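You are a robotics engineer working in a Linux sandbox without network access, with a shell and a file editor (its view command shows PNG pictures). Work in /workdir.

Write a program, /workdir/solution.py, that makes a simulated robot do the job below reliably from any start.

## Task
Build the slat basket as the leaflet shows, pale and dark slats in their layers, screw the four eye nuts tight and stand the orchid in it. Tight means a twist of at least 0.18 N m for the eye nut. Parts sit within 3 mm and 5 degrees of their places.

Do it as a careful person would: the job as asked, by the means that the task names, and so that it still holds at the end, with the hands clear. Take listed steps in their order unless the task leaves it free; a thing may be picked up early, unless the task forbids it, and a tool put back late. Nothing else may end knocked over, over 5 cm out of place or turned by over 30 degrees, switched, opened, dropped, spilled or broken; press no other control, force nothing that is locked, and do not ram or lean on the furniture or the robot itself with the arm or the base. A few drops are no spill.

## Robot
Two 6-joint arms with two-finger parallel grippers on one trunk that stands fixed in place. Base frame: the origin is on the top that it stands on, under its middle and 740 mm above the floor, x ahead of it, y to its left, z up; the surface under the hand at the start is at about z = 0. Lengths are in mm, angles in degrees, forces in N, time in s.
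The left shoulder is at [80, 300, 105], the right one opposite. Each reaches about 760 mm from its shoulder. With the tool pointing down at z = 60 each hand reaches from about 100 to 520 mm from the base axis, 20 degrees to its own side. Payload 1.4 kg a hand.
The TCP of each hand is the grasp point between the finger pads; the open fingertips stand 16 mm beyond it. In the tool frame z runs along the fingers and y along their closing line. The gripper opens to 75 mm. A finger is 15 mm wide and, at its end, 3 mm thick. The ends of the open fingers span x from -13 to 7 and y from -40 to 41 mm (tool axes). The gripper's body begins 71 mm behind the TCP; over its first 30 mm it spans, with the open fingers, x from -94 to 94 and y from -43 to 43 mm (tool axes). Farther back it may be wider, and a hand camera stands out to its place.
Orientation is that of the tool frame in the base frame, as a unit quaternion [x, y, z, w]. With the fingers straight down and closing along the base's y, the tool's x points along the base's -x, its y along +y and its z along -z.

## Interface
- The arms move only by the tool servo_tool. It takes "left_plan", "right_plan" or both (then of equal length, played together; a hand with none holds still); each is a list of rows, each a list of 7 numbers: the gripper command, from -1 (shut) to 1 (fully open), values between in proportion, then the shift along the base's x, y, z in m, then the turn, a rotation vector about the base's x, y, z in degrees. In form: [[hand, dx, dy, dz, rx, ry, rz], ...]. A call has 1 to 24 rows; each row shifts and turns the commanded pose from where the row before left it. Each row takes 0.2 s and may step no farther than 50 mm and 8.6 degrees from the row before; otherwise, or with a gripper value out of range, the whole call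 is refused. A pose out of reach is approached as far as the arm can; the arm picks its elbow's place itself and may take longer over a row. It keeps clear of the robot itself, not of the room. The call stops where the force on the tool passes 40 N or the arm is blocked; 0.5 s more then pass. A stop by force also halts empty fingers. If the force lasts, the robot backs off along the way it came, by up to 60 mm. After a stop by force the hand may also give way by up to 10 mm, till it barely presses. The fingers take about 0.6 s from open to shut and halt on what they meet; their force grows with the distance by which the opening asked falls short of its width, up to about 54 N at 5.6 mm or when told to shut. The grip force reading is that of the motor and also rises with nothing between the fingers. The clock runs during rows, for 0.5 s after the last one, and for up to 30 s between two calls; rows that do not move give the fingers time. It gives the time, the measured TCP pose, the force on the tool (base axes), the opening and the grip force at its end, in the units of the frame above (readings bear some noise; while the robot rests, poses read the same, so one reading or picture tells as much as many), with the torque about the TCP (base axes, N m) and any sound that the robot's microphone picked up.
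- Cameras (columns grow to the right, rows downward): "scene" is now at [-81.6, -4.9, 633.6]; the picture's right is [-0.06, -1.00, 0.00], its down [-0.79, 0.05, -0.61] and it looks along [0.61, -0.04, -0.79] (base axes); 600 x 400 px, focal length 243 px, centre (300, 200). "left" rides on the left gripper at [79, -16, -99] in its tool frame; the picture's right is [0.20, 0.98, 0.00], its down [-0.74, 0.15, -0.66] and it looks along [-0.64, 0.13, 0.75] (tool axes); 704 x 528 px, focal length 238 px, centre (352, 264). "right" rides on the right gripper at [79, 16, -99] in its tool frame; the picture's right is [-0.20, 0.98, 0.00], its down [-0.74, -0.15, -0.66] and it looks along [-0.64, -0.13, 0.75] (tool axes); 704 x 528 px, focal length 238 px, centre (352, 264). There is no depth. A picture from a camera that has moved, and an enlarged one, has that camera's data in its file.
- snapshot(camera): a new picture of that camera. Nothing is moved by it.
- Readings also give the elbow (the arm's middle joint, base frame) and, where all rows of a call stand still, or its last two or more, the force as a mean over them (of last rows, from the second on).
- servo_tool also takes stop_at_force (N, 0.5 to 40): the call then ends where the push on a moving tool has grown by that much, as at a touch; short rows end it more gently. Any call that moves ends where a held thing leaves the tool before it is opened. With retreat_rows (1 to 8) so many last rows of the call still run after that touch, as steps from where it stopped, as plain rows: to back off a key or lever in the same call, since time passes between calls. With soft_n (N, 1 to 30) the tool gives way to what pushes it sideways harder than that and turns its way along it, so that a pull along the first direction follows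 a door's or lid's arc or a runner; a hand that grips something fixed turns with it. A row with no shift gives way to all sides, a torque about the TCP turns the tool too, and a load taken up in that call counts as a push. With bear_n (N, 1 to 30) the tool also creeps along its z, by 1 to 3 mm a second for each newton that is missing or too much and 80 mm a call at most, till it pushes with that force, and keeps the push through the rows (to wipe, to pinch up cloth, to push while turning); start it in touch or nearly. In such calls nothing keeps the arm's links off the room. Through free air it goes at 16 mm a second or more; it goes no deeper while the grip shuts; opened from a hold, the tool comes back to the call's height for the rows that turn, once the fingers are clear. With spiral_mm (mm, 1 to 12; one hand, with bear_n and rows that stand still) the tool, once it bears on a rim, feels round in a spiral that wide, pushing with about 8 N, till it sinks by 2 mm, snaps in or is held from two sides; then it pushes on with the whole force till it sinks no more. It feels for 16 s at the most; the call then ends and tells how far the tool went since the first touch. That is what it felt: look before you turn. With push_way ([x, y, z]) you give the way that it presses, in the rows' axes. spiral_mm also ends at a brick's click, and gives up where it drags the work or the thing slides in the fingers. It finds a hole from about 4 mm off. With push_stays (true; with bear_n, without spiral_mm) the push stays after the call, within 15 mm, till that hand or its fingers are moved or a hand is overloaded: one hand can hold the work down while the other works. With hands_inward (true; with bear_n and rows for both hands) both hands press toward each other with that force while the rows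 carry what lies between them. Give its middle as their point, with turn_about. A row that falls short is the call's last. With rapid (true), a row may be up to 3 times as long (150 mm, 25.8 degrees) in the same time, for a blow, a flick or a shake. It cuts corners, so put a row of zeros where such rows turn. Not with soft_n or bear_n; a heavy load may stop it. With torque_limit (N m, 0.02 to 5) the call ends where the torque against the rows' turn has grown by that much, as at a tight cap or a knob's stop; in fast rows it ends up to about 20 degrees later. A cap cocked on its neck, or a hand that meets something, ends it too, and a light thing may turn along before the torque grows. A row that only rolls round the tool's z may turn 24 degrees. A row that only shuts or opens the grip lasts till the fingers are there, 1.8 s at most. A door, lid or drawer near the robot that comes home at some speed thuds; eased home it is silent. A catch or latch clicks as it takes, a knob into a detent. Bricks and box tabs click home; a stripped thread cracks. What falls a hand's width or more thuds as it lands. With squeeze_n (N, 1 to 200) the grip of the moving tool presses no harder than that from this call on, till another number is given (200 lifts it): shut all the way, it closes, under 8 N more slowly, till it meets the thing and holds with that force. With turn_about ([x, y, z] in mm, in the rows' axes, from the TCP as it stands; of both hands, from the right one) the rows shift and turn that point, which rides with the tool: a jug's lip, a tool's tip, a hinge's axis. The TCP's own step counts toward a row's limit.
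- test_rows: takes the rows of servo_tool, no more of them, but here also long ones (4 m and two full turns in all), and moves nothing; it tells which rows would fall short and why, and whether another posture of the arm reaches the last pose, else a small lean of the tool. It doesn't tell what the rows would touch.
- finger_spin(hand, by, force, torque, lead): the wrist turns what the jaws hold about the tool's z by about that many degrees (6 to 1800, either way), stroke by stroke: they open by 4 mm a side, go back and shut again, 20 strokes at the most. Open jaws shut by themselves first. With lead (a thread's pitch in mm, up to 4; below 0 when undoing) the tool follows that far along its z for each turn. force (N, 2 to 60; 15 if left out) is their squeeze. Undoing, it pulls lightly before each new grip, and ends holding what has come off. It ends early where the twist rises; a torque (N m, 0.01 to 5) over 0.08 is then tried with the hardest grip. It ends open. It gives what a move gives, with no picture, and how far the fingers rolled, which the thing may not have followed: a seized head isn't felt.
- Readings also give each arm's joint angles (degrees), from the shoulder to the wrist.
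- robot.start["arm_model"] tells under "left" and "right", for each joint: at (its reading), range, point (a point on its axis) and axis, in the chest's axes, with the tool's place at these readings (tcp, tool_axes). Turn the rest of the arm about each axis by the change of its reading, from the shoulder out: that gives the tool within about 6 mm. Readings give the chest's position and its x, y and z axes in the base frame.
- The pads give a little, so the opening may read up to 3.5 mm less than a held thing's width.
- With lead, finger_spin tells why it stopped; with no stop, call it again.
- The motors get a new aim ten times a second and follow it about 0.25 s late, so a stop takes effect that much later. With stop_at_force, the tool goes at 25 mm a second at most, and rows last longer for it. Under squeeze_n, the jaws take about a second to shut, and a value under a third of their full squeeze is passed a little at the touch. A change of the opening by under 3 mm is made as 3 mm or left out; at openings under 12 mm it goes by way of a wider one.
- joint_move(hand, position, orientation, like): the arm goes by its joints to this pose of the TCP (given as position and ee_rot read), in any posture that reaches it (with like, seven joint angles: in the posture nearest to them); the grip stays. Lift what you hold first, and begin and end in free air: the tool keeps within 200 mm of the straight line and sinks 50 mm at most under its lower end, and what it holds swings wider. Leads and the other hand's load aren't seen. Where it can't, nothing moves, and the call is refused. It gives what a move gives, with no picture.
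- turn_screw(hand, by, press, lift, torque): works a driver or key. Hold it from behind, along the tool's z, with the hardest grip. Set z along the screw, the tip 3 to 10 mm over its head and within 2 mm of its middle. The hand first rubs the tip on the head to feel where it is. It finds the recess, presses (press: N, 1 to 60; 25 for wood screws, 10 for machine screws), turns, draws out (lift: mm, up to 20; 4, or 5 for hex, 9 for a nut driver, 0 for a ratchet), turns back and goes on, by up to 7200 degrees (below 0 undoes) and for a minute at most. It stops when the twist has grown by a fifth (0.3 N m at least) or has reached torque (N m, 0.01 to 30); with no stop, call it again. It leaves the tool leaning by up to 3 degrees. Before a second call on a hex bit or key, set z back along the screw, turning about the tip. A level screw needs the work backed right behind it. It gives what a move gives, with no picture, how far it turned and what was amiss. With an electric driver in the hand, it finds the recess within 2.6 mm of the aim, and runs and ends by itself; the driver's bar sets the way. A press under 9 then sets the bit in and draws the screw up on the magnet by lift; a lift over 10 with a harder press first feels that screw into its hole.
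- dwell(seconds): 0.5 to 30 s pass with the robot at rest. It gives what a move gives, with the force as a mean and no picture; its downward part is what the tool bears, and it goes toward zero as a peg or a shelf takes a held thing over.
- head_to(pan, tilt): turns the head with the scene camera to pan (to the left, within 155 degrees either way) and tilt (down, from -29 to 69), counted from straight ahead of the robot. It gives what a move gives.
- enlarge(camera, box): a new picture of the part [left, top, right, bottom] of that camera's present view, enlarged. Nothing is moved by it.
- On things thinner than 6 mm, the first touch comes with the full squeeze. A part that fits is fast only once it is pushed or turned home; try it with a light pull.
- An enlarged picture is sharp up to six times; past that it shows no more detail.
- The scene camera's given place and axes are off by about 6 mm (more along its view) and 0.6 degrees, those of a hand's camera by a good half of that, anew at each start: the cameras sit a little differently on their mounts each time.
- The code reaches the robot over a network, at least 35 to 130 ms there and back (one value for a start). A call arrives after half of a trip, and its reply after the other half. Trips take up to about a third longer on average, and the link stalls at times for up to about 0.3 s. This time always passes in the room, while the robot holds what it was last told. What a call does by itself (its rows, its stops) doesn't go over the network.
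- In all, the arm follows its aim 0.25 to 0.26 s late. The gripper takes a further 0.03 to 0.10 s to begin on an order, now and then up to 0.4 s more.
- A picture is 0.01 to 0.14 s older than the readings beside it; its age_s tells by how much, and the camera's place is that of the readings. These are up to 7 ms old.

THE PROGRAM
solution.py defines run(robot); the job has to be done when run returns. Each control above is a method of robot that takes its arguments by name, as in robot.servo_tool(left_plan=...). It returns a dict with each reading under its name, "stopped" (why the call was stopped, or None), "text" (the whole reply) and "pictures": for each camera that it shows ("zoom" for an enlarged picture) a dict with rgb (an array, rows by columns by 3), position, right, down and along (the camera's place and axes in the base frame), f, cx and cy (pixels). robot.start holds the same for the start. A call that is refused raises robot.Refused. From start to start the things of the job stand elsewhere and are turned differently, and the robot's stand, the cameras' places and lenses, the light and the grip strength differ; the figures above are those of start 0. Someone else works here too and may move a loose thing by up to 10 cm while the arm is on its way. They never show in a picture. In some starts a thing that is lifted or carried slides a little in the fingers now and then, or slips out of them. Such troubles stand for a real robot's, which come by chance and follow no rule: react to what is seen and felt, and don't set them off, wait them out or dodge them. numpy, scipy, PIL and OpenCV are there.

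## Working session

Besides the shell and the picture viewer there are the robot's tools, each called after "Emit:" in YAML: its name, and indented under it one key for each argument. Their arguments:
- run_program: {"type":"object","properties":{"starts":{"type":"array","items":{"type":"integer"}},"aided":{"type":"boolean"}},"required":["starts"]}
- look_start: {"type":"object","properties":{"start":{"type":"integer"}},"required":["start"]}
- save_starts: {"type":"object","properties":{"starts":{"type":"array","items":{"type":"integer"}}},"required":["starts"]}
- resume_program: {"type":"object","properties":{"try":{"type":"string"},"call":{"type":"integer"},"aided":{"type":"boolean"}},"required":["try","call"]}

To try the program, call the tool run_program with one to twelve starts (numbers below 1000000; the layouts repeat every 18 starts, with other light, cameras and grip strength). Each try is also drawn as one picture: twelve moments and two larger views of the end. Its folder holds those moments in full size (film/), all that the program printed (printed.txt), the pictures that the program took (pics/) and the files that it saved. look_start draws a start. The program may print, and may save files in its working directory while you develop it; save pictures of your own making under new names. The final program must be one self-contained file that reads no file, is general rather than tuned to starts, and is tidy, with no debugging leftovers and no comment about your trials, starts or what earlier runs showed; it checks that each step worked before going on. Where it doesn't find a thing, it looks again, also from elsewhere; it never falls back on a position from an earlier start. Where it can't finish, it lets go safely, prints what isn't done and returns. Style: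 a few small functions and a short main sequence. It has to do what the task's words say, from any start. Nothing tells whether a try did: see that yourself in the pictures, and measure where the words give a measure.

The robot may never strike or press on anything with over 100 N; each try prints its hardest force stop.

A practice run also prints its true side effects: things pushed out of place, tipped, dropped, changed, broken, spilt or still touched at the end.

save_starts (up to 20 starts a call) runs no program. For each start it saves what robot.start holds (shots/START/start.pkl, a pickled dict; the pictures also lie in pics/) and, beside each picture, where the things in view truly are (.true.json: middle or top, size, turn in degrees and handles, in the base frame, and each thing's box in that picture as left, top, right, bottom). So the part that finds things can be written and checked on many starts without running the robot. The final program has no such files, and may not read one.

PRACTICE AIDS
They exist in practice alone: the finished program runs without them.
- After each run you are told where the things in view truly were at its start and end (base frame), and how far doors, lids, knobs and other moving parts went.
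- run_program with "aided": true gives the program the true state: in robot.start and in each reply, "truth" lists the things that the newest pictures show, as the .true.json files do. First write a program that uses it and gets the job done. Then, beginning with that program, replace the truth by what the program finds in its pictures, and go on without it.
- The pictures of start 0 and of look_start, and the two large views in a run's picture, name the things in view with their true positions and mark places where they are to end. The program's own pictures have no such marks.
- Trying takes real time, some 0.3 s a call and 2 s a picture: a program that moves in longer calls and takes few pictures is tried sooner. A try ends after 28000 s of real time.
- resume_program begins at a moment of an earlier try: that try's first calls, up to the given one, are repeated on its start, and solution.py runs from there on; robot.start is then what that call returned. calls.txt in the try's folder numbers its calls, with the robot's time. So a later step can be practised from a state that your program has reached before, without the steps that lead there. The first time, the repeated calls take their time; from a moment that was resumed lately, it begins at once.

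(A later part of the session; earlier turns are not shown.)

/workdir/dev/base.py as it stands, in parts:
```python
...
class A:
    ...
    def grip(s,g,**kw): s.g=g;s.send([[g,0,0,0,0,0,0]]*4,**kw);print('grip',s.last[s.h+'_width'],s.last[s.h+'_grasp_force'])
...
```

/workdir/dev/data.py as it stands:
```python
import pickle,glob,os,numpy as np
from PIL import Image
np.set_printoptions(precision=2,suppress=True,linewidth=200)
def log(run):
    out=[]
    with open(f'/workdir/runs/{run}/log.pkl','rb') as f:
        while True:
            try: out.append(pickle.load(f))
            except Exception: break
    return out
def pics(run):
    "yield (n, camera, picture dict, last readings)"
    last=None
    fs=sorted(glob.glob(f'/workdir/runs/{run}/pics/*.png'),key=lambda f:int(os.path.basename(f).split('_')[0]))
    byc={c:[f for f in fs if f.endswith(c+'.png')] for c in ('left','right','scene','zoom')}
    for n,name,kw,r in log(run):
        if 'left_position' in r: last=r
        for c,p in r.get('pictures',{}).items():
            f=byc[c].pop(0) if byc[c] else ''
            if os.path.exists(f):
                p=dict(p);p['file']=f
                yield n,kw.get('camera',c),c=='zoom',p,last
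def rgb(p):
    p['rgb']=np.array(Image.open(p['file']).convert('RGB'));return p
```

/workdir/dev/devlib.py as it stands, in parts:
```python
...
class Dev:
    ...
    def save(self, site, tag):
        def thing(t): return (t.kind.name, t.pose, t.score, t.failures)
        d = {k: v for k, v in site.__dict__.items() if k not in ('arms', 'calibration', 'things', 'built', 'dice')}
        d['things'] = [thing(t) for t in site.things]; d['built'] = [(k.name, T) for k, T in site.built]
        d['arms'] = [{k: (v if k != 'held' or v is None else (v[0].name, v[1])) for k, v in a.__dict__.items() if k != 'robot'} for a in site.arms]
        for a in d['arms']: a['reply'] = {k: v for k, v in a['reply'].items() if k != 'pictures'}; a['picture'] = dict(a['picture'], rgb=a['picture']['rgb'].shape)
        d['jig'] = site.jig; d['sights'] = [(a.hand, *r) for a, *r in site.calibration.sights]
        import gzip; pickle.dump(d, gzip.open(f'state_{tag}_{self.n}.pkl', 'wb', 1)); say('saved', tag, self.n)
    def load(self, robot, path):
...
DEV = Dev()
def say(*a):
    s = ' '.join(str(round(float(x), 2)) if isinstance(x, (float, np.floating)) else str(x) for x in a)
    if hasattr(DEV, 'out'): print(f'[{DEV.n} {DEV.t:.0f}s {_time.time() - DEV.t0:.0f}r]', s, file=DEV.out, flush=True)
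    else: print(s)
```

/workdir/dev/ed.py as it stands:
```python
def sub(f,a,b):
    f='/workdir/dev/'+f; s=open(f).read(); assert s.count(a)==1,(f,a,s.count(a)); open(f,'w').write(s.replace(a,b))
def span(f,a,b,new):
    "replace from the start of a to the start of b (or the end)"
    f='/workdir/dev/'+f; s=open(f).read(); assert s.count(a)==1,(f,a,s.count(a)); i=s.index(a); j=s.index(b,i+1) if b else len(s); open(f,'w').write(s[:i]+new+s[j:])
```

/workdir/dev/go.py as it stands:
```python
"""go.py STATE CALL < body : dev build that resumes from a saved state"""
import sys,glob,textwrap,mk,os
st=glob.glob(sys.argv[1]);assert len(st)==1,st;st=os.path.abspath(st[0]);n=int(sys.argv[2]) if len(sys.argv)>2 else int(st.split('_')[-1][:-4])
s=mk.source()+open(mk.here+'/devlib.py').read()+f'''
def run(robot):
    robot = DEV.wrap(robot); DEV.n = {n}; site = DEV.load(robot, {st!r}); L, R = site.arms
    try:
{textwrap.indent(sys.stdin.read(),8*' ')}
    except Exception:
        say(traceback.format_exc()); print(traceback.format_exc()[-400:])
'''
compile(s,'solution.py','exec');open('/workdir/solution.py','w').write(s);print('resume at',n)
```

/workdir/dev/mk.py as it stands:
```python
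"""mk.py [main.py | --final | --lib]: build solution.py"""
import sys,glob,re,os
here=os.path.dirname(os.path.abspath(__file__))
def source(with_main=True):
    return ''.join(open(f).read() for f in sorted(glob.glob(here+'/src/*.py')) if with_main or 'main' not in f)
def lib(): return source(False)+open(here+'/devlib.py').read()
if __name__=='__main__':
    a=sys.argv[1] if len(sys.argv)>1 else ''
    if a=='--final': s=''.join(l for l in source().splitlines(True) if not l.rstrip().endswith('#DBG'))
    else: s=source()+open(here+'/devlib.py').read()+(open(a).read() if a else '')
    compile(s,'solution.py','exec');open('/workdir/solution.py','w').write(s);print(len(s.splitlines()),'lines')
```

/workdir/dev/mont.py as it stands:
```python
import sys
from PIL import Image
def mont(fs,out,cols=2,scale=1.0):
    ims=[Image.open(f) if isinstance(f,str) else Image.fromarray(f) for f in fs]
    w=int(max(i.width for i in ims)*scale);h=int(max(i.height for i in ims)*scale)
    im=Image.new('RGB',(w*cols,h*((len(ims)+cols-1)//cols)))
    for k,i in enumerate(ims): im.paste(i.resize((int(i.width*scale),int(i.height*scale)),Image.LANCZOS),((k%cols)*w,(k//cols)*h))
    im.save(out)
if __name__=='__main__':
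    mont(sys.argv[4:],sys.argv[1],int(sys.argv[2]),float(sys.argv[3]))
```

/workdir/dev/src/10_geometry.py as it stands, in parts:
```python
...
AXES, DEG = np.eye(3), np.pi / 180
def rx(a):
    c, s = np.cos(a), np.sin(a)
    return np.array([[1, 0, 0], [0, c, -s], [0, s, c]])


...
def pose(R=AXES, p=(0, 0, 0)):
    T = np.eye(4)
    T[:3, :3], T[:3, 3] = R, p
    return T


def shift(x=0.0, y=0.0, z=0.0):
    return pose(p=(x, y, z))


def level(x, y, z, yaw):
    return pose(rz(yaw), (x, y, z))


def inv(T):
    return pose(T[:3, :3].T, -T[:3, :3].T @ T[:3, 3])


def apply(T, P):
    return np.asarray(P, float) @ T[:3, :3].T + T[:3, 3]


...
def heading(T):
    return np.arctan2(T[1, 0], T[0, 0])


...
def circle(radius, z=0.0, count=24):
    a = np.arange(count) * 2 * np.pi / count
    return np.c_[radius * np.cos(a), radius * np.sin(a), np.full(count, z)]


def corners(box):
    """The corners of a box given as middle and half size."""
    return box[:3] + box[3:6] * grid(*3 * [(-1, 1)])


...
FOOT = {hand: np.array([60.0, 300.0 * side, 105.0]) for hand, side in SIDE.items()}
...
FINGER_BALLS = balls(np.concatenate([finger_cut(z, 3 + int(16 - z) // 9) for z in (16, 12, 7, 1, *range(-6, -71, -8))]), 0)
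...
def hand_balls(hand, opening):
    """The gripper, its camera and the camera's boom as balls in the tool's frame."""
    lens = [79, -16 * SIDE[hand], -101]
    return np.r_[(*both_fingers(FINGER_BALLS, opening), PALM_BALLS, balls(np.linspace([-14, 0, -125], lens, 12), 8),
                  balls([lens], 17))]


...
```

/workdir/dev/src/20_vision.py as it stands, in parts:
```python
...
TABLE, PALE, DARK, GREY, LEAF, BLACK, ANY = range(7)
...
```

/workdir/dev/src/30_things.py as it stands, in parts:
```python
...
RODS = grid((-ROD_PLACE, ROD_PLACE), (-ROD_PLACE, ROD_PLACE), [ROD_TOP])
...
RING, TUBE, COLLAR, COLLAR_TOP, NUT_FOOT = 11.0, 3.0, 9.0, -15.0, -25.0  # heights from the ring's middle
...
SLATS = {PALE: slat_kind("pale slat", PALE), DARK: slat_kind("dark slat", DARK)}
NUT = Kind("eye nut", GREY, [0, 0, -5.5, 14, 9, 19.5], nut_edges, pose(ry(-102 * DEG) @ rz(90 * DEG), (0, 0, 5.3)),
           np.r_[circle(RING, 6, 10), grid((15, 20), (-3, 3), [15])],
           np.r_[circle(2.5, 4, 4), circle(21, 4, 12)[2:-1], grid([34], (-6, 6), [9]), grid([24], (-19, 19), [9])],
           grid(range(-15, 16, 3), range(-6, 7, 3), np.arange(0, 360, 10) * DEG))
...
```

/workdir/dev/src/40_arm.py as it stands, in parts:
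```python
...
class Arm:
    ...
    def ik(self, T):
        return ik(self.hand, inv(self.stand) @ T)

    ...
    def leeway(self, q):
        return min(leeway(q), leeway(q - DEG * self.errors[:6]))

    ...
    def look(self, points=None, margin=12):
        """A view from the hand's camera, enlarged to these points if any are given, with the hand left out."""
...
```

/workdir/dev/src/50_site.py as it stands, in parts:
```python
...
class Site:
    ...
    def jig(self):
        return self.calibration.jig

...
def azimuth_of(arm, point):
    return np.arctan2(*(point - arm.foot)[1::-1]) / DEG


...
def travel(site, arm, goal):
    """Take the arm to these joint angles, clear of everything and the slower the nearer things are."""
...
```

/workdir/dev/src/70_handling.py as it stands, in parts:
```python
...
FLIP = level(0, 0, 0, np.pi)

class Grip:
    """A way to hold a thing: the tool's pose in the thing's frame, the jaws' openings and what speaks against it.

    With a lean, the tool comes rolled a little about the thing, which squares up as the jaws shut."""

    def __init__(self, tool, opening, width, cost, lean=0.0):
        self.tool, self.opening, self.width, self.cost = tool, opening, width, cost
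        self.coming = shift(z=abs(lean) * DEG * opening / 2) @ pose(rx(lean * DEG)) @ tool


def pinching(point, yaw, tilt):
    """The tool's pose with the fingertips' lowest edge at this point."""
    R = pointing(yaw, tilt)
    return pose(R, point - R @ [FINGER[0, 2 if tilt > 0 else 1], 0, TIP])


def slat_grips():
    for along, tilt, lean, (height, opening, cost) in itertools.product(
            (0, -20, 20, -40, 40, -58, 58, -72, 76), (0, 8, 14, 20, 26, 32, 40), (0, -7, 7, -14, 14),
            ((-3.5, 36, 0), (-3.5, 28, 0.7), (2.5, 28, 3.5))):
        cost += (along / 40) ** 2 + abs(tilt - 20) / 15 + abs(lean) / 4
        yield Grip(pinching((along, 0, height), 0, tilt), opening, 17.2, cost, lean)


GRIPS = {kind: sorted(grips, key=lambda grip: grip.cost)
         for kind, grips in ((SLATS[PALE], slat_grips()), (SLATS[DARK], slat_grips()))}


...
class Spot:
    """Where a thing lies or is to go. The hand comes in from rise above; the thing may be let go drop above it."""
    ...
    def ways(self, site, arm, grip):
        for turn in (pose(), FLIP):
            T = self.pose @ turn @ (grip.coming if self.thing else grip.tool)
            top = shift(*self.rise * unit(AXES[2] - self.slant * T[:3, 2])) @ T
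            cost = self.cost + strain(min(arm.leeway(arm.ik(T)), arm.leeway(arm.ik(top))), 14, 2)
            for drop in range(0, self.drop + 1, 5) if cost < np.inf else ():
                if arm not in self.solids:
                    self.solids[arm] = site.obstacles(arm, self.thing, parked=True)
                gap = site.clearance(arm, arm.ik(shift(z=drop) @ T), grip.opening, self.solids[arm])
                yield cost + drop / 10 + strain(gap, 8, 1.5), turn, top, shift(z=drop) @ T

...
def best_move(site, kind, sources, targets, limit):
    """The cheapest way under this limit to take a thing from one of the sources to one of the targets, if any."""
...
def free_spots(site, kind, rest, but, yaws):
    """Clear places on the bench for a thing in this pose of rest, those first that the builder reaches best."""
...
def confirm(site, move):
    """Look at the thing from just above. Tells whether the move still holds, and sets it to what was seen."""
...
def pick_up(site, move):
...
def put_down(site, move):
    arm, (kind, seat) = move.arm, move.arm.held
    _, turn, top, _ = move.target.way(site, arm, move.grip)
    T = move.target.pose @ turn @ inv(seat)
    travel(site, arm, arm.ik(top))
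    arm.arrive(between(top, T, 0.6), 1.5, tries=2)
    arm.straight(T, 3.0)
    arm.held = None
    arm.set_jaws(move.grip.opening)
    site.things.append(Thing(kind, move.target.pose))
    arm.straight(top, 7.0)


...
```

```bash
cd /workdir; grep -v arrive runs/017_start0/say.txt | cut -c1-190; grep -c arrive runs/017_start0/say.txt; ls runs/017_start0 | tr '\n' ' '
```

```text
[140 187s 0r] move pale slat right 0.96 [353.39 107.24] [ 369.64 -165.45   28.8 ] [ 0.64 13.76] 20.0
[142 193s 3r]  confirm 1.0 [ 0.97  3.93 -0.02] 6.81 0.95
[148 204s 8r]  pick right [ 0.44 -0.49  0.14] 17.0
[150 207s 11r]  held 0.88 57 [ 0.55 -0.03  1.01  0.02  0.32 -0.09]
[152 213s 16r]  sight 0.91 262 [-0.19 -0.43  0.42  0.24  0.09 -0.14] 0.88 179 [-0.05 -0.   -0.07 -0.01  0.02  0.04]
[154 215s 18r]  sight 0.89 265 [ 0.43 -0.54  0.25  0.15 -0.07 -0.12] 0.87 181 [-0.02  0.02 -0.08 -0.01  0.02 -0.  ]
[157 222s 22r]  probe [0. 0.] 0.48 [1.  1.1 0.5] [ 0.23 -0.62  0.64  0.23 -0.66  0.31]
[158 227s 25r]  down 0.0 [ 0.22 -0.82  2.5 ] [-0.8  0.1 -0.9]
[161 232s 28r]  sight 0.86 344 [ 0.16 -0.24  0.26 -0.02  0.    0.08] 0.8 215 [ 0.14 -0.08 -0.09 -0.04  0.01  0.13]
[161 232s 28r] saved slat 161
[161 232s 29r] move pale slat left 2.6 [321.74 153.39] [369.81 -41.45  28.8 ] [-1.17 13.73] 26.0
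[164 238s 32r]  confirm 1.0 [-0.11  1.52 -0.34] 6.54 0.0
[169 247s 35r]  pick left [-0.58  1.16  0.12] 16.7
[171 250s 37r]  held 0.79 56 [ 0.58 -0.17  2.03  0.03 -0.4  -0.16]
[173 253s 40r]  sight 0.92 197 [ 0.09 -1.33  0.15 -0.25  0.44 -0.1 ] 0.87 130 [ 0.05  0.02  0.04 -0.01 -0.    0.11]
[176 258s 43r]  sight 0.94 215 [ 0.99 -0.34  0.37 -0.07  0.28  0.12] 0.92 149 [ 0.18  0.04  0.02  0.01 -0.01  0.12]
[179 266s 47r]  probe [0. 0.] -0.52 [ 3.9 -6.1  3.2] [ 0.18  0.41 -0.59  0.18  0.44 -0.45]
[180 270s 50r]  down 0.0 [-0.2   1.29  3.62] [ 0.1 -1.   0.3]
[183 276s 53r]  sight 0.81 288 [ 1.6  -0.05 -0.03 -0.59  0.53  0.  ] 0.73 179 [ 0.13  0.15 -0.01  0.04  0.01  0.26]
[183 276s 53r] saved slat 183
[183 276s 53r] move pale slat left 2.89 [269.59  17.57] [ 431.73 -103.54   42.8 ] [-45.31  12.93] 40.0
[186 282s 56r]  confirm 1.0 [-0.9  -3.37 -0.9 ] 6.28 0.0
[191 291s 59r]  pick left [ 0.41 -0.05  1.34] 16.7
[193 293s 61r]  held 0.67 55 [-0.64 -0.09 -0.57  0.02  0.28  0.22]
[196 302s 68r]  sight 0.8 282 [ 1.77  0.51 -0.4  -0.63  0.36 -0.04] 0.72 184 [ 0.05  0.03  0.08 -0.04 -0.    0.08]
[199 307s 72r]  sight 0.86 249 [ 2.33  0.43 -0.14 -0.7   0.04 -0.05] 0.82 171 [ 0.17  0.12  0.1  -0.04  0.01 -0.03]
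[201 312s 75r]  probe [0. 0.] -1.19 [-3.1  0.2 -1.2] [-0.59  0.47 -1.18 -0.64  0.47 -1.26]
[202 316s 77r]  down 5.0 [0.21 0.89 1.53] [ 0.7 -1.   0.2]
[205 322s 80r]  sight 0.81 247 [ 1.36 -1.09 -1.32 -0.71  0.52 -0.38] 0.69 159 [ 0.09  0.08  0.11 -0.03  0.   -0.18]
[205 322s 80r] saved slat 205
[205 322s 80r] move pale slat left 0.94 [289.13 201.13] [ 307.73 -103.37   42.8 ] [-1.17 13.73] 26.0
[208 328s 84r]  confirm 1.0 [ 4.88  3.01 -2.42] 6.82 0.0
[213 337s 87r]  pick left [0.53 0.38 0.74] 16.7
[215 340s 89r]  held 0.93 56 [-0.84  0.03  0.48 -0.   -0.06  0.17]
[218 347s 94r]  sight 0.89 295 [ 0.32  0.35  1.47  0.1  -0.25 -0.29] 0.85 179 [-0.03  0.06 -0.07  0.01  0.   -0.11]
[221 351s 97r]  sight 0.89 242 [ 1.93  1.73  1.62  0.09  0.04 -0.16] 0.85 173 [ 0.02  0.08 -0.07  0.01 -0.   -0.11]
[223 357s 100r]  probe [0. 0.] 0.14 [ 2.  -2.9  2.5] [1.73 0.02 0.08 1.9  0.02 0.21]
[224 361s 103r]  down 5.0 [0.18 0.04 2.19] [ 3.  -4.7  1.4]
[227 366s 106r]  sight 0.83 395 [ 0.64  0.69  0.   -0.4   0.3  -0.27] 0.78 268 [ 0.34 -0.05 -0.14  0.02 -0.04  0.06]
[227 366s 106r] saved slat 227
[227 366s 106r] move dark slat right 0.0 [ 172.53 -148.5 ] [ 369.64 -165.45   56.8 ] [ 0.64 13.76] 20.0
[231 377s 110r]  confirm 0.9 [ 1.29 -1.47 -0.54] 6.47 0.0
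[236 386s 114r]  pick right [ 0.62 -0.31  0.96] 16.7
[238 389s 116r]  held 0.95 57 [ 1.46  0.02 -0.03 -0.08  0.12 -0.18]
[241 400s 125r]  sight 0.82 222 [ 0.89 -0.63  1.15 -0.33  0.31 -0.33] 0.77 182 [-0.08  0.05  0.04  0.02 -0.   -0.15]
[243 402s 128r]  sight 0.78 223 [ 1.24 -0.2   0.71 -0.47  0.13 -0.06] 0.75 184 [-0.16  0.04  0.02  0.02 -0.   -0.27]
[246 409s 132r]  probe [0. 0.] -1.92 [1.4 1.1 0.9] [-0.6  -0.44 -1.66 -0.6   0.1  -2.19]
[247 413s 135r]  down 0.0 [0.86 0.36 2.03] [-0.7 -0.4  0.4]
[250 418s 137r]  sight 0.77 329 [ 0.44 -0.36  1.11 -0.34  0.2  -0.39] 0.7 251 [-0.09  0.02  0.08  0.01 -0.02 -0.1 ]
[250 418s 137r] saved slat 250
[250 418s 137r] move dark slat right 0.11 [ 255.16 -420.82] [369.81 -41.45  56.8 ] [ 0.64 13.76] 20.0
[253 423s 140r]  confirm 0.94 [ 2.91 -0.65 -0.82] 6.0 0.0
[257 430s 144r]  pick right [0.66 0.04 1.  ] 16.7
[259 433s 146r]  held 0.72 57 [-1.31 -0.05 -0.1   0.08  0.36 -0.15]
[262 440s 152r]  sight 0.75 294 [ 1.87  0.88  0.12 -0.67  0.12 -0.08] 0.7 237 [ 0.01  0.18  0.09  0.01  0.01 -0.15]
[264 442s 154r]  sight 0.73 295 [ 1.27 -0.43  0.28 -0.56 -0.21 -0.2 ] 0.68 234 [0.09 0.19 0.07 0.   0.   0.03]
[267 450s 159r]  probe [0. 0.] -0.47 [-1.   0.5 -2.2] [-0.28 -0.63 -0.35 -0.28 -0.66 -0.59]
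[268 453s 161r]  down 0.0 [-0.5  -0.65  1.56] [0.7 0.9 2. ]
[271 458s 164r]  sight 0.72 406 [ 1.59 -0.06 -0.42 -0.04  0.26 -0.19] 0.69 353 [ 0.02  0.08  0.05  0.01  0.   -0.09]
[271 458s 165r] saved slat 271
[271 458s 165r] move dark slat right 1.21 [ 302.51 -289.92] [ 431.73 -103.54   70.8 ] [-2.97 13.51] 32.0
[274 464s 168r]  confirm 0.98 [-0.75 -1.47 -0.83] 5.69 0.0
[279 472s 172r]  pick right [1.01 0.5  0.63] 16.7
[281 475s 174r]  held 0.98 56 [-0.58  0.05  0.7   0.19  0.44 -0.3 ]
[284 482s 181r]  sight 0.84 255 [ 0.36  0.76  0.65 -0.28  0.44  0.33] 0.84 214 [ 0.37 -0.13  0.1   0.02 -0.02  0.1 ]
[286 485s 183r]  sight 0.86 227 [ 1.47  0.18  0.44 -0.17  0.51  0.2 ] 0.81 188 [ 0.37 -0.11  0.12  0.02 -0.    0.13]
[288 490s 187r]  probe [0. 0.] -1.55 [ 1.3 -0.2 -0.2] [-1.09 -1.64 -1.33 -1.17 -1.64 -1.8 ]
[289 493s 189r]  down 0.0 [-0.42 -1.21  0.8 ] [1.1 0.6 1.8]
[292 498s 192r]  sight 0.8 365 [ 0.19  0.71  0.42 -0.41  0.37  0.12] 0.75 300 [ 0.11  0.04 -0.08 -0.01 -0.01  0.04]
[292 498s 192r] saved slat 292
[292 498s 192r] move dark slat right 0.0 [ 288.65 -361.69] [ 307.73 -103.37   70.8 ] [ 0.64 13.76] 20.0
[295 505s 196r]  confirm 0.95 [ 0.74 -0.11 -0.42] 6.02 0.0
[299 512s 199r]  pick right [ 1.63 -0.34  2.3 ] 16.7
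[301 514s 201r]  held 0.91 58 [-1.97 -0.01 -0.96  0.01  0.73 -0.11]
[304 523s 206r]  sight 0.81 313 [-0.14  0.03  0.8  -0.36  0.97  0.27] 0.77 253 [ 0.31  0.07 -0.1   0.    0.    0.07]
[306 525s 209r]  sight 0.8 325 [ 1.17 -0.9   1.16 -0.42  0.8   0.07] 0.77 268 [ 0.3   0.06 -0.1   0.    0.    0.11]
[308 531s 213r]  probe [0. 0.] -0.49 [2.4 1.9 0.8] [-1.04 -0.55 -0.23 -1.31 -0.56 -0.72]
[309 534s 215r]  down 0.0 [-0.46  0.19  2.99] [0.  0.4 0.2]
[312 538s 218r]  sight 0.78 460 [ 0.57 -0.79  0.83 -0.42  0.52 -0.1 ] 0.75 403 [ 0.23  0.06 -0.06 -0.01 -0.04 -0.03]
[312 538s 218r] saved slat 312
[312 538s 220r] move pale slat left 0.1 [257.75 253.15] [164.86  -9.72   7.  ] [ 0.64 13.76] 20.0
[316 548s 224r]  confirm 1.0 [ 3.76  0.66 -2.46] 6.86 0.0
[321 557s 229r]  pick left [-1.25  0.75  0.19] 16.7
[323 560s 231r]  held 0.65 57 [ 1.05 -0.31  1.64  0.09 -0.92 -0.18]
[328 573s 239r] move pale slat right 0.0 [164.86  -9.72] [ 369.64 -165.45   84.8 ] [ 0.64 13.76] 20.0
[332 584s 245r]  confirm 1.0 [-1.24 -1.93 -1.1 ] 5.9 0.0
[336 591s 248r]  pick right [ 0.75 -0.77  0.76] 16.7
[338 594s 250r]  held 1.0 57 [-0.22 -0.13  0.19  0.27  0.62 -0.25]
[341 601s 257r]  sight 0.78 280 [ 0.9  -0.67  0.08 -0.29  0.51  0.01] 0.77 272 [-0.01 -0.01  0.01  0.    0.   -0.01]
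[343 603s 259r]  sight 0.74 268 [ 0.66 -0.27  0.5  -0.17  0.39  0.12] 0.72 260 [ 0.02  0.   -0.    0.01  0.   -0.02]
[345 609s 263r]  probe [0. 0.] -2.61 [1.3 0.3 0.5] [-0.53  0.35 -2.35 -0.53  0.53 -2.85]
[346 612s 265r]  down 0.0 [-0.54  0.04  0.65] [ 0.6  0.2 -1. ]
[349 616s 268r]  sight 0.78 358 [ 0.29 -0.47  0.51 -0.27  0.39 -0.16] 0.77 309 [ 0.    0.11 -0.07  0.    0.    0.19]
[349 616s 268r] saved slat 349
[349 616s 268r] move pale slat left 0.9 [352.95 311.75] [369.81 -41.45  84.8 ] [-2.97 13.51] 32.0
[353 622s 271r]  confirm 1.0 [ 1.46  2.4  -1.44] 6.68 0.0
[357 629s 274r]  pick left [-1.19  0.81 -0.63] 16.7
[359 632s 277r]  held 1.0 55 [0.71 0.11 0.74 0.1  0.43 0.45]
[361 636s 280r]  sight 0.73 252 [-0.8  -1.55  0.17 -0.87  0.81 -0.25] 0.72 243 [-0.1   0.09  0.08  0.01  0.01 -0.04]
[364 641s 284r]  sight 0.74 295 [ 1.33  0.15  0.39 -0.76  0.57  0.07] 0.73 286 [-0.09  0.07  0.06  0.01  0.01 -0.04]
[367 648s 289r]  probe [0. 0.] 0.8 [ 0.2 -1.5  1.2] [-0.01 -0.33  0.89 -0.02 -0.97  0.69]
[368 651s 292r]  down 0.0 [ 0.05 -0.24  1.68] [ 1.3 -1.   0.6]
[371 655s 295r]  sight 0.67 325 [ 0.76 -0.46 -0.94 -0.26  0.03 -0.01] 0.62 284 [-0.06  0.11  0.08  0.03 -0.    0.11]
[371 655s 295r] saved slat 371
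[371 655s 295r] move pale slat left 2.49 [415.37 397.65] [ 431.73 -103.54   98.8 ] [-45.31  12.93] 40.0
[374 662s 299r]  confirm 1.0 [ 1.65  1.51 -1.59] 6.86 0.0
[379 672s 303r]  pick left [-0.24  1.71  0.68] 16.7
[381 674s 305r]  held 1.0 55 [-0.53 -0.25 -0.5   0.16  0.37 -0.17]
[384 681s 311r]  sight 0.77 340 [ 0.64 -1.33 -0.76 -0.32  0.37 -0.21] 0.76 303 [ 0.18 -0.01  0.03 -0.01 -0.02  0.09]
[387 686s 315r]  sight 0.78 353 [ 2.47  0.48 -0.79 -0.16  0.27  0.13] 0.78 318 [ 0.33 -0.06  0.05 -0.01 -0.02  0.09]
[392 698s 323r]  probe [0. 0.] -1.11 [ 1.6 -1.6  1.9] [ 0.15  0.71 -1.09 -0.43  0.71 -1.27]
[393 700s 325r]  down 0.0 [0.05 0.65 1.87] [ 3.1 -1.3  2.3]
[396 704s 327r]  sight 0.83 349 [ 1.95  0.5  -0.69 -0.17  0.62 -0.3 ] 0.78 308 [ 0.62  0.21  0.16  0.01 -0.05  0.07]
[396 704s 327r] saved slat 396
[396 704s 327r] move pale slat left 0.79 [501.24 157.05] [ 307.73 -103.37   98.8 ] [-1.17 13.73] 26.0
[399 709s 330r]  confirm 1.0 [ 3.28  2.21 -0.94] 6.08 0.45
[405 720s 334r]  pick left [0.08 2.04 0.68] 16.7
[407 722s 337r]  held 1.0 55 [ 1.22  0.11 -0.28 -0.11  0.61  0.2 ]
[409 728s 341r]  sight 0.71 347 [ 0.58  1.24 -0.12  0.2   0.66 -0.2 ] 0.67 303 [-0.05  0.05 -0.02  0.01  0.   -0.13]
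[412 733s 345r]  sight 0.76 340 [ 2.22  2.26  1.15  0.2   0.5  -0.05] 0.73 300 [ 0.01  0.05 -0.04  0.02  0.   -0.18]
[414 739s 349r]  probe [0. 0.] 0.02 [ 1.5 -1.6  0.5] [-0.24  0.03 -0.11  0.02  0.03  0.15]
[415 741s 351r]  down 0.0 [ 0.03 -0.36 -0.62] [ 1.8 -1.8  1.2]
[418 744s 353r]  sight 0.75 476 [ 0.96  1.6   0.58  0.25  0.58 -0.05] 0.74 437 [ 0.14 -0.05 -0.09  0.01 -0.01  0.05]
[418 744s 354r] saved slat 418
[418 744s 354r] move dark slat right 0.0 [ 251.33 -503.21] [ 369.64 -165.45  112.8 ] [ 0.64 13.76] 20.0
[422 753s 358r]  confirm 1.0 [ 1.62 -1.27 -0.08] 6.88 0.0
[426 760s 361r]  pick right [-0.08 -0.78  1.72] 16.7
[428 763s 363r]  held 0.98 58 [-0.37 -0.02 -0.16 -0.07  0.64 -0.3 ]
[430 768s 367r]  sight 0.64 318 [-1.76  0.6   1.32 -0.44  1.07 -0.4 ] 0.63 311 [-0.    0.04 -0.    0.    0.01 -0.03]
[432 770s 370r]  sight 0.68 315 [-1.09 -0.09  1.48 -0.08  1.02 -0.36] 0.67 309 [ 0.    0.04 -0.02  0.01  0.01 -0.04]
[435 778s 374r]  probe [0. 0.] -1.56 [2.3 0.4 0.2] [ 0.1   0.31 -1.19  0.08  0.38 -1.92]
[436 779s 375r]  down 0.0 [0.4  0.11 0.2 ] [0.7 0.5 1.2]
[439 782s 377r]  sight 0.74 408 [-1.18 -0.48  1.37 -0.26  1.14 -0.45] 0.68 363 [-0.03  0.03  0.01  0.01  0.01  0.04]
[439 782s 377r] saved slat 439
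[439 782s 377r] move dark slat right 0.11 [ 465.4  -549.44] [369.81 -41.45 112.8 ] [ 0.64 13.76] 20.0
[442 790s 381r]  confirm 0.92 [-2.15 -0.41  0.3 ] 6.91 0.0
[448 801s 386r]  pick right [ 1.84 -1.27  0.64] 17.0
[450 803s 388r]  held 0.91 56 [-1.92 -0.18  0.65 -0.01  0.48 -0.18]
[453 811s 394r]  sight 0.73 394 [ 0.66  1.32 -0.21 -0.05  0.24 -0.21] 0.71 336 [-0.03  0.11  0.04  0.01  0.01 -0.02]
[456 815s 398r]  sight 0.73 384 [ 1.03 -0.34  0.52 -0.55  0.52 -0.51] 0.68 328 [-0.04  0.05 -0.01  0.01  0.02 -0.04]
[458 822s 402r]  probe [0. 0.] 1.69 [-0.6  0.3 -0.9] [-0.16 -0.2   1.79 -0.15  0.38  1.6 ]
[459 823s 403r]  down 0.0 [ 0.68 -0.17  0.29] [-1.4 -0.6  0.4]
[462 826s 406r]  sight 0.72 477 [ 0.67 -0.05  0.09 -0.34  0.52 -0.47] 0.67 424 [-0.03  0.1   0.03  0.03  0.01  0.  ]
[462 826s 406r] saved slat 462
73
calls.txt film film.png log.pkl pics printed.txt say.txt solution.py state_slat_161.pkl state_slat_183.pkl state_slat_205.pkl state_slat_227.pkl state_slat_250.pkl state_slat_271.pkl state_slat_292.pkl state_slat_312.pkl state_slat_349.pkl state_slat_371.pkl state_slat_396.pkl state_slat_418.pkl state_slat_439.pkl state_slat_462.pkl 
```

View /workdir/runs/017_start0/film.png

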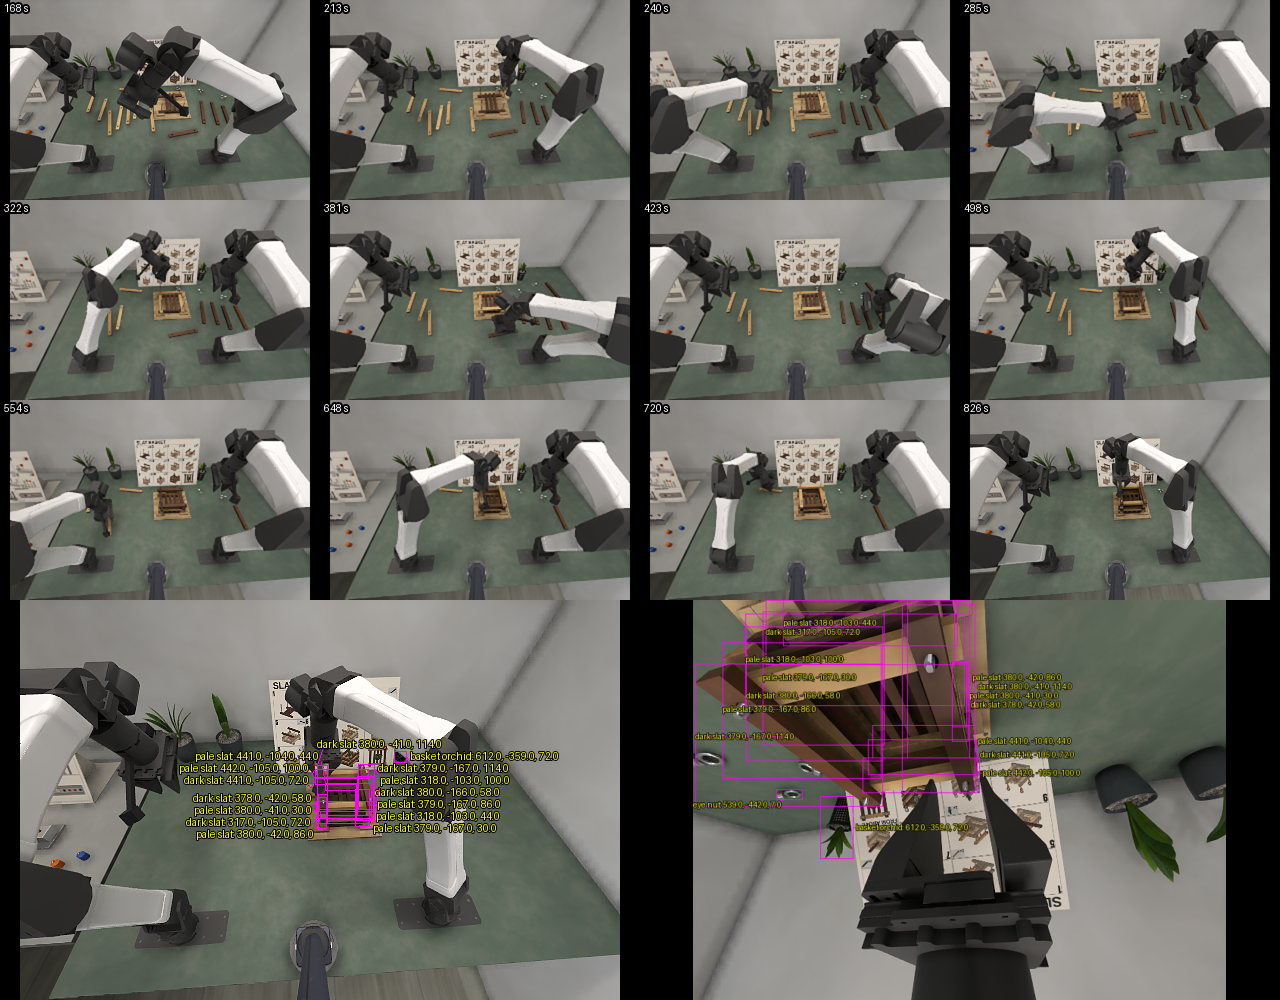

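```bash
cd /workdir; cp runs/017_start0/state_slat_462.pkl dev/st/stack0_462.pkl; cat > dev/t.py <<'E'
import sys; sys.path.insert(0,'/workdir/dev')
from off import *
site=DEV.load(None,'dev/st/stack0_462.pkl');L,Rr=site.arms
for t in site.things: print(t.kind.name,t.pose[:3,3],np.round(np.arctan2(-t.pose[1,2],-t.pose[0,2])/DEG),np.linalg.norm(t.pose[:2,3]-Rr.foot[:2]).round(),azimuth_of(Rr,t.pose[:3,3]).round())
print(Rr.errors[:6],Rr.foot)
def low(T,op):
    h=hand_balls('right',op);return (apply(T,h[:,:3])[:,2]-h[:,3])
for z in (2,20):
  for tilt in (35,40,45,50,55,60,-35,-40,-45,-50,-55,-60):
    T=pinching((0,0,z),0,tilt);h=low(T,36);n=len(FINGER_BALLS)*2
    print(z,tilt,h[:n].min().round(1),h[n:].min().round(1),end=' | ')
  print()
for tilt in (45,-45,-35):
  print('tilt',tilt,'leeway by r (rows) and yaw of finger direction')
  print('    ',*[f'{y:4d}' for y in range(-180,180,15)])
  for r in range(150,640,50):
    row=[]
    for y in range(-180,180,15):
        T=level(*FOOT['right'][:2],0,0)@pinching((r,0,2 if tilt>0 else 20),y if tilt>0 else y+180,tilt)
        l=leeway(ik('right',T));row.append(f'{l:4.0f}' if l>0 else '   .')
    print(f'{r:4d}',*row)
E
python3 dev/t.py
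```

```text
eye nut [ 468.22 -331.1     5.2 ] 68.0 410.0 -4.0
eye nut [ 411.15 -453.5     4.97] -101.0 384.0 -23.0
eye nut [ 499.36 -166.6     5.04] -109.0 461.0 17.0
eye nut [ 534.11 -437.68    5.17] -133.0 495.0 -16.0
orchid [ 600.17 -358.09    0.48] -125.0 544.0 -6.0
[-0.29 -0.58 -0.37  1.56 -1.28  2.47] [  58.84 -301.02  101.89]
2 35 2.0 39.3 | 2 40 2.0 28.0 | 2 45 2.0 16.5 | 2 50 2.0 4.7 | 2 55 2.0 -7.3 | 2 60 2.0 -19.3 | 2 -35 2.0 23.8 | 2 -40 2.0 13.1 | 2 -45 -0.1 2.2 | 2 -50 -9.9 -8.8 | 2 -55 -19.6 -19.7 | 2 -60 -29.1 -30.5 | 
20 35 20.0 57.3 | 20 40 20.0 46.0 | 20 45 20.0 34.5 | 20 50 20.0 22.7 | 20 55 20.0 10.7 | 20 60 20.0 -1.3 | 20 -35 20.0 41.8 | 20 -40 20.0 31.1 | 20 -45 17.9 20.2 | 20 -50 8.1 9.2 | 20 -55 -1.6 -1.7 | 20 -60 -11.1 -12.5 | 
tilt 45 leeway by r (rows) and yaw of finger direction
     -180 -165 -150 -135 -120 -105  -90  -75  -60  -45  -30  -15    0   15   30   45   60   75   90  105  120  135  150  165
 150    .    .    .    .    .    .    .    0   17   16   11    8    7    8   11   16   17    0    .    .    .    .    .    .
 200    .    .    .    .    .    .    .   11   27   20   13    9    8    9   13   20   27   11    .    .    .    .    .    .
 250    .    .    .    .    .    .    0   19   34   26   19   14   13   14   19   26   34   19    0    .    .    .    .    .
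 300    .    .    .    .    .    .    4   24   43   34   27   23   21   23   27   34   43   24    4    .    .    .    .    .
 350    .    .    .    .    .    .    7   27   45   44   37   32   31   32   37   44   45   27    7    .    .    .    .    .
 400    .    .    .    .    .    .   10   30   45   52   48   43   42   43   48   52   45   30   10    .    .    .    .    .
 450    .    .    .    .    .    .    8   30   46   53   60   56   54   56   60   53   46   30    8    .    .    .    .    .
 500    .    .    .    .    .    .    .   22   46   53   63   69   68   69   63   53   46   22    .    .    .    .    .    .
 550    .    .    .    .    .    .    .    .   27   45   56   62   64   62   56   45   27    .    .    .    .    .    .    .
 600    .    .    .    .    .    .    .    .    .   18   35   42   45   42   35   18    .    .    .    .    .    .    .    .
tilt -45 leeway by r (rows) and yaw of finger direction
     -180 -165 -150 -135 -120 -105  -90  -75  -60  -45  -30  -15    0   15   30   45   60   75   90  105  120  135  150  165
 150    5    5    7    9   13   17   22   26   24   15    8    3    .    3    8   15   24   26   22   17   13    9    7    5
 200    .    .    1    5    9   16   23   31   28   17    6    .    .    .    6   17   28   31   23   16    9    5    1    .
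 250    .    .    .    .    5   13   22   34   34   19    .    .    .    .    .   19   34   34   22   13    5    .    .    .
 300    .    .    .    .    .    9   21   35   30    8    .    .    .    .    .    8   30   35   21    9    .    .    .    .
 350    .    .    .    .    .    2   18   35   23    1    .    .    .    .    .    1   23   35   18    2    .    .    .    .
 400    .    .    .    .    .    .   12   33   18    .    .    .    .    .    .    .   18   33   12    .    .    .    .    .
 450    .    .    .    .    .    .    3   28   14    .    .    .    .    .    .    .   14   28    3    .    .    .    .    .
 500    .    .    .    .    .    .    .   21   11    .    .    .    .    .    .    .   11   21    .    .    .    .    .    .
 550    .    .    .    .    .    .    .    .    9    .    .    .    .    .    .    .    9    .    .    .    .    .    .    .
 600    .    .    .    .    .    .    .    .    7    .    .    .    .    .    .    .    7    .    .    .    .    .    .    .
tilt -35 leeway by r (rows) and yaw of finger direction
     -180 -165 -150 -135 -120 -105  -90  -75  -60  -45  -30  -15    0   15   30   45   60   75   90  105  120  135  150  165
 150   11   11   13   15   18   21   24   28   23   16   10    7    .    7   10   16   23   28   24   21   18   15   13   11
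 200    6    6    8   11   16   21   27   33   28   19    4    .    .    .    4   19   28   33   27   21   16   11    8    6
 250    .    .    2    6   12   19   27   36   32   13    .    .    .    .    .   13   32   36   27   19   12    6    2    .
 300    .    .    .    .    7   15   26   37   25    5    .    .    .    .    .    5   25   37   26   15    7    .    .    .
 350    .    .    .    .    .   10   23   36   19    .    .    .    .    .    .    .   19   36   23   10    .    .    .    .
 400    .    .    .    .    .    2   17   33   16    .    .    .    .    .    .    .   16   33   17    2    .    .    .    .
 450    .    .    .    .    .    .    9   28   13    .    .    .    .    .    .    .   13   28    9    .    .    .    .    .
 500    .    .    .    .    .    .    .   20   10    .    .    .    .    .    .    .   10   20    .    .    .    .    .    .
 550    .    .    .    .    .    .    .    .    9    .    .    .    .    .    .    .    9    .    .    .    .    .    .    .
 600    .    .    .    .    .    .    .    .    .    .    .    .    .    .    .    .    .    .    .    .    .    .    .    .
```

```bash
cd /workdir; cat > dev/t.py <<'E'
import sys; sys.path.insert(0,'/workdir/dev')
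from off import *
for f in sorted(glob.glob('runs/01[23]_*/state_survey*')):
    s=DEV.load(None,f);print(f[5:17],s.jig[:2,3].round(),round(heading(s.jig)/DEG),[np.linalg.norm(apply(s.jig,RODS)[:,:2]-a.foot[:2],axis=1).round().tolist() for a in s.arms])
print('max half yaw range with leeway>5, by r and tilt (TCP z=150)')
print('    ',*[f'{y:4d}' for y in range(0,50,5)])
for r in range(220,560,20):
    row=[]
    for t in range(0,50,5):
        y=0
        while y<130 and leeway(ik('right',level(*FOOT['right'][:2],0,0)@pinching((r,0,150),y,t)))>5: y+=1
        row.append(f'{y:4d}')
    print(f'{r:4d}',*row)
E
python3 dev/t.py
```

```text
012_start0/s [ 370. -103.] 0 [[528.0, 422.0, 596.0, 505.0], [283.0, 360.0, 397.0, 454.0]]
012_start13/ [ 374. -199.] 1 [[616.0, 506.0, 677.0, 578.0], [249.0, 293.0, 373.0, 403.0]]
012_start2/s [ 389. -149.] 0 [[569.0, 460.0, 633.0, 537.0], [298.0, 354.0, 418.0, 460.0]]
012_start4/s [ 373. -201.] 0 [[616.0, 505.0, 676.0, 576.0], [252.0, 295.0, 375.0, 405.0]]
012_start7/s [384. 192.] 0 [[291.0, 243.0, 400.0, 366.0], [514.0, 621.0, 591.0, 687.0]]
012_start8/s [ 385. -105.] 0 [[529.0, 425.0, 599.0, 508.0], [306.0, 377.0, 420.0, 475.0]]
013_start1/s [ 364. -104.] 0 [[521.0, 414.0, 588.0, 496.0], [282.0, 358.0, 395.0, 452.0]]
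013_start11/ [ 382. -101.] 0 [[528.0, 423.0, 597.0, 507.0], [299.0, 372.0, 414.0, 469.0]]
013_start14/ [ 387. -102.] 0 [[531.0, 427.0, 601.0, 512.0], [299.0, 371.0, 414.0, 469.0]]
013_start3/s [ 376. -204.] 0 [[621.0, 510.0, 681.0, 581.0], [258.0, 300.0, 381.0, 411.0]]
max half yaw range with leeway>5, by r and tilt (TCP z=150)
        0    5   10   15   20   25   30   35   40   45
 220    0   60   71   74   74   73   72   70   68   66
 240    0   65   75   77   77   76   75   73   71   69
 260    0   66   76   78   78   78   76   75   73   72
 280    0   61   76   78   79   78   77   76   75   73
 300    0   46   73   77   78   78   78   77   76   75
 320    0    0   68   75   77   78   77   77   76   75
 340    0    0   59   71   75   76   77   77   76   75
 360    0    0   45   65   71   74   75   76   76   75
 380    0    0    0   57   67   71   73   74   75   75
 400    0    0    0   46   61   67   71   72   73   74
 420    0    0    0   27   54   63   67   70   72   73
 440    0    0    0    0   43   57   63   67   69   71
 460    0    0    0    0   26   49   58   64   67   69
 480    0    0    0    0    0   37   52   59   63   66
 500    0    0    0    0    0    0   38   52   59   63
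 520    0    0    0    0    0    0    9   39   50   57
 540    0    0    0    0    0    0    0   21   40   49
```

```bash
cd /workdir/dev; cat > t.py <<'E'
from ed import *
span('src/70_handling.py','class Grip:','def pinching','''class Grip:
    """A way to hold a thing: the tool's pose in the thing's frame, the jaws' openings and what speaks against it.

    With a lean, the tool comes rolled a little about the thing, which squares up as the jaws shut.
    askew is the pose, off the one it settles in, in which the thing is let go."""

    def __init__(self, tool, opening, width, cost, lean=0.0, askew=pose()):
        self.tool, self.opening, self.width, self.cost, self.askew = tool, opening, width, cost, askew
        self.coming = shift(z=abs(lean) * DEG * opening / 2) @ pose(rx(lean * DEG)) @ tool


''')
sub('src/70_handling.py','''GRIPS = {kind: sorted(grips, key=lambda grip: grip.cost)
         for kind, grips in ((SLATS[PALE], slat_grips()), (SLATS[DARK], slat_grips()))}
''','''def righting_grips():
    """Across the ring of a lying nut, tilted so far that tilting as far the other way stands it nearly upright."""
    for tilt, back, (opening, cost) in itertools.product((45, 40), (45, 40), ((46, 0), (38, 1))):
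        for way in (1, -1):
            tool = inv(NUT.rest) @ level(0, 0, 0, (way < 0) * np.pi) @ pinching((way, 0, 1.5), 0, way * tilt)
            side, left_over = np.sign(tool[1, 2]), (102 - tilt - back) * DEG
            rim = shift(0, -side * COLLAR, NUT_FOOT)
            yield Grip(tool, opening, 27.0, cost + (90 - tilt - back) / 4, askew=rim @ pose(rx(-side * left_over)) @ inv(rim))


def cheapest_first(grips):
    return sorted(grips, key=lambda grip: grip.cost)


SLAT_GRIPS, RIGHTING_GRIPS = cheapest_first(slat_grips()), cheapest_first(righting_grips())
GRIPS = {SLATS[PALE]: SLAT_GRIPS, SLATS[DARK]: SLAT_GRIPS, NUT: RIGHTING_GRIPS}
''')
sub('src/70_handling.py','(grip.coming if self.thing else grip.tool)','(grip.coming if self.thing else grip.askew @ grip.tool)')
sub('src/70_handling.py','T = move.target.pose @ turn @ inv(seat)','T = move.target.pose @ turn @ move.grip.askew @ inv(seat)')
E
python3 t.py; cd ..; cat > dev/t2.py <<'E'
import sys; sys.path.insert(0,'/workdir/dev')
from off import *
site=DEV.load(None,'dev/st/stack0_462.pkl');L,Rr=site.arms
for g in RIGHTING_GRIPS[:4]:
    print(g.cost,g.tool[:3,2],g.tool[:3,3],(g.askew@g.tool)[:3,2], apply(g.askew,circle(9,-25))[:,2].min())
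t=time.time()
spots=free_spots(site,NUT,shift(z=-NUT_FOOT),None,(-15,15));print(len(spots),time.time()-t)
src=[Spot(t.pose,t,rise=60) for t in site.things if t.kind is NUT]
for s in src:
    m=best_move(site,NUT,[s],spots,14);print(s.pose[:3,3],m and (m.arm.hand,m.cost,m.target.pose[:3,3],heading(m.target.pose)/DEG),time.time()-t)
E
python3 dev/t2.py
```

```text
0.0 [-0.    0.84 -0.54] [  0.   -13.03   3.07] [-0.    0.71 -0.71] -28.742410434719666
0.0 [-0.    0.84 -0.54] [  0.   -11.67   5.17] [-0.    0.71 -0.71] -28.742410434719666
1.0 [-0.    0.84 -0.54] [  0.   -13.03   3.07] [-0.    0.71 -0.71] -28.742410434719666
1.0 [-0.    0.84 -0.54] [  0.   -11.67   5.17] [-0.    0.71 -0.71] -28.742410434719666
234 0.1300220489501953
[ 468.22 -331.1     5.2 ] ('right', np.float64(2.0151211744772755), array([ 101.98, -608.  ,   25.  ]), np.float64(-97.0)) 0.167250394821167
[ 411.15 -453.5     4.97] ('right', np.float64(2.387378512987154), array([ 101.98, -608.  ,   25.  ]), np.float64(-97.0)) 0.19595074653625488
[ 499.36 -166.6     5.04] None 0.22557806968688965
[ 534.11 -437.68    5.17] None 0.2512519359588623
```

```bash
cd /workdir/dev; sed -i 's/rim = shift(0, -side \* COLLAR, NUT_FOOT)/rim = shift(0, side * COLLAR, NUT_FOOT)/' src/70_handling.py; python3 go.py st/stack0_462.pkl 462 <<'E'
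spots = free_spots(site, NUT, shift(z=-NUT_FOOT), None, (-15, 15))
move = best_move(site, NUT, [Spot(t.pose, t, rise=60) for t in site.things if t.kind is NUT], spots, 14)
arm = move.arm
say(move.cost, move.source.pose[:3, 3], move.target.pose[:3, 3], move.grip.tool[:3, 3], apply(move.grip.askew, circle(9, -25))[:, 2].min())
say(confirm(site, move))
arm.look(apply(move.source.pose, corners(NUT.box)), 25)
pick_up(site, move)
arm.look()
put_down(site, move)
arm.look()
arm.look(apply(move.target.pose, corners(NUT.box)), 25)
site.stood = move.target.pose
DEV.save(site, 'stood')
T = move.target.pose @ pinching((0, 0, -5), 0, 28)
if R.leeway(R.ik(T)) < 3: T = move.target.pose @ FLIP @ pinching((0, 0, -5), 0, 28)
travel(site, arm, arm.ik(shift(z=50) @ T))
arm.look()
arm.look(apply(move.target.pose, corners(NUT.box)), 25)
DEV.save(site, 'above')
E
```

```text
resume at 462
```

Emit:
resume_program:
  try: "017_start0"
  call: 462

```text
start 0: the program ran to its end; ended at 835 s after 5 calls; force stops 0; side effects: none; picture: runs/018_start0/film.png
truly, at the start (base frame, mm): pale slat middle [278.0, 14.0, 7.0], turned 4.0 degrees; pale slat middle [362.0, 109.0, 7.0], turned -6.0 degrees; pale slat middle [331.0, 155.0, 7.0], turned 2.0 degrees; pale slat middle [302.0, 203.0, 7.0], turned 179.0 degrees; dark slat middle [182.0, -151.0, 7.0], turned -82.0 degrees; dark slat middle [311.0, -293.0, 7.0], turned -9.0 degrees; dark slat middle [298.0, -364.0, 7.0], turned -5.0 degrees; dark slat middle [266.0, -424.0, 7.0], turned -5.0 degrees; pale slat middle [270.0, 254.0, 7.0], turned 10.0 degrees; pale slat middle [363.0, 314.0, 7.0], turned -3.0 degrees; pale slat middle [426.0, 399.0, 7.0], turned 1.0 degrees; pale slat middle [511.0, 158.0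, 7.0], turned -101.0 degrees; dark slat middle [262.0, -506.0, 7.0], turned 178.0 degrees; dark slat middle [472.0, -551.0, 7.0], turned 10.0 degrees; basket orchid middle [612.0, -359.0, 72.0], turned -1.0 degrees; eye nut middle [539.0, -442.0, 7.0], turned 162.0 degrees
truly, at the end (base frame, mm): pale slat middle [441.0, -104.0, 44.0], turned -90.0 degrees; pale slat middle [379.0, -167.0, 30.0], turned 0.0 degrees; pale slat middle [380.0, -41.0, 30.0], turned 0.0 degrees; pale slat middle [318.0, -103.0, 44.0], turned 90.0 degrees; dark slat middle [380.0, -166.0, 58.0], turned -180.0 degrees; dark slat middle [441.0, -105.0, 72.0], turned 90.0 degrees; dark slat middle [317.0, -105.0, 72.0], turned 90.0 degrees; dark slat middle [378.0, -42.0, 58.0], turned 0.0 degrees; pale slat middle [379.0, -167.0, 86.0], turned -180.0 degrees; pale slat middle [380.0, -42.0, 86.0], turned -1.0 degrees; pale slat middle [442.0, -105.0, 100.0], turned -90.0 degrees; pale slat middle [318.0, -103.0, 100.0], turned -90.0 degrees; dark slat middle [379.0, -167.0, 114.0], turned 180.0 degrees; dark slat middle [380.0, -41.0, 114.0], turned 0.0 degrees; basket orchid middle [612.0, -359.0, 72.0], turned -1.0 degrees; eye nut middle [539.0, -442.0, 7.0], turned 162.0 degrees
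Traceback (most recent call last):
  File "solution.py", line 1536, in run
    pick_up(site, move)
    ~~~~~~~^^^^^^^^^^^^
  File "solution.py", line 1364, in pick_up
    _, turn, top, T = move.source.way(site, arm, grip)
    ^^^^^^^^^^^^^^^
ValueError: not enough values to unpack (expected 4, got 1)
```

```bash
cd /workdir; cat runs/018_start0/say.txt | head; ls runs/018_start0/pics; P=runs/018_start0/pics; python3 dev/mont.py /tmp/a.png 2 1 $P/*.png
```

```text
[462 826s 0r] 2.02 [ 468.22 -331.1     5.2 ] [ 101.98 -608.     25.  ] [  0.   -13.25   1.58] -25.0
[466 835s 5r]  confirm 0.49 [ 5.21  3.26 -1.39] 3.81 inf
[466 835s 5r] False
[467 835s 5r] Traceback (most recent call last):
  File "solution.py", line 1536, in run
    pick_up(site, move)
    ~~~~~~~^^^^^^^^^^^^
  File "solution.py", line 1364, in pick_up
    _, turn, top, T = move.source.way(site, arm, grip)
    ^^^^^^^^^^^^^^^
516_right.json
516_right.png
520_right.json
520_right.png
521_zoom.json
521_zoom.png
```

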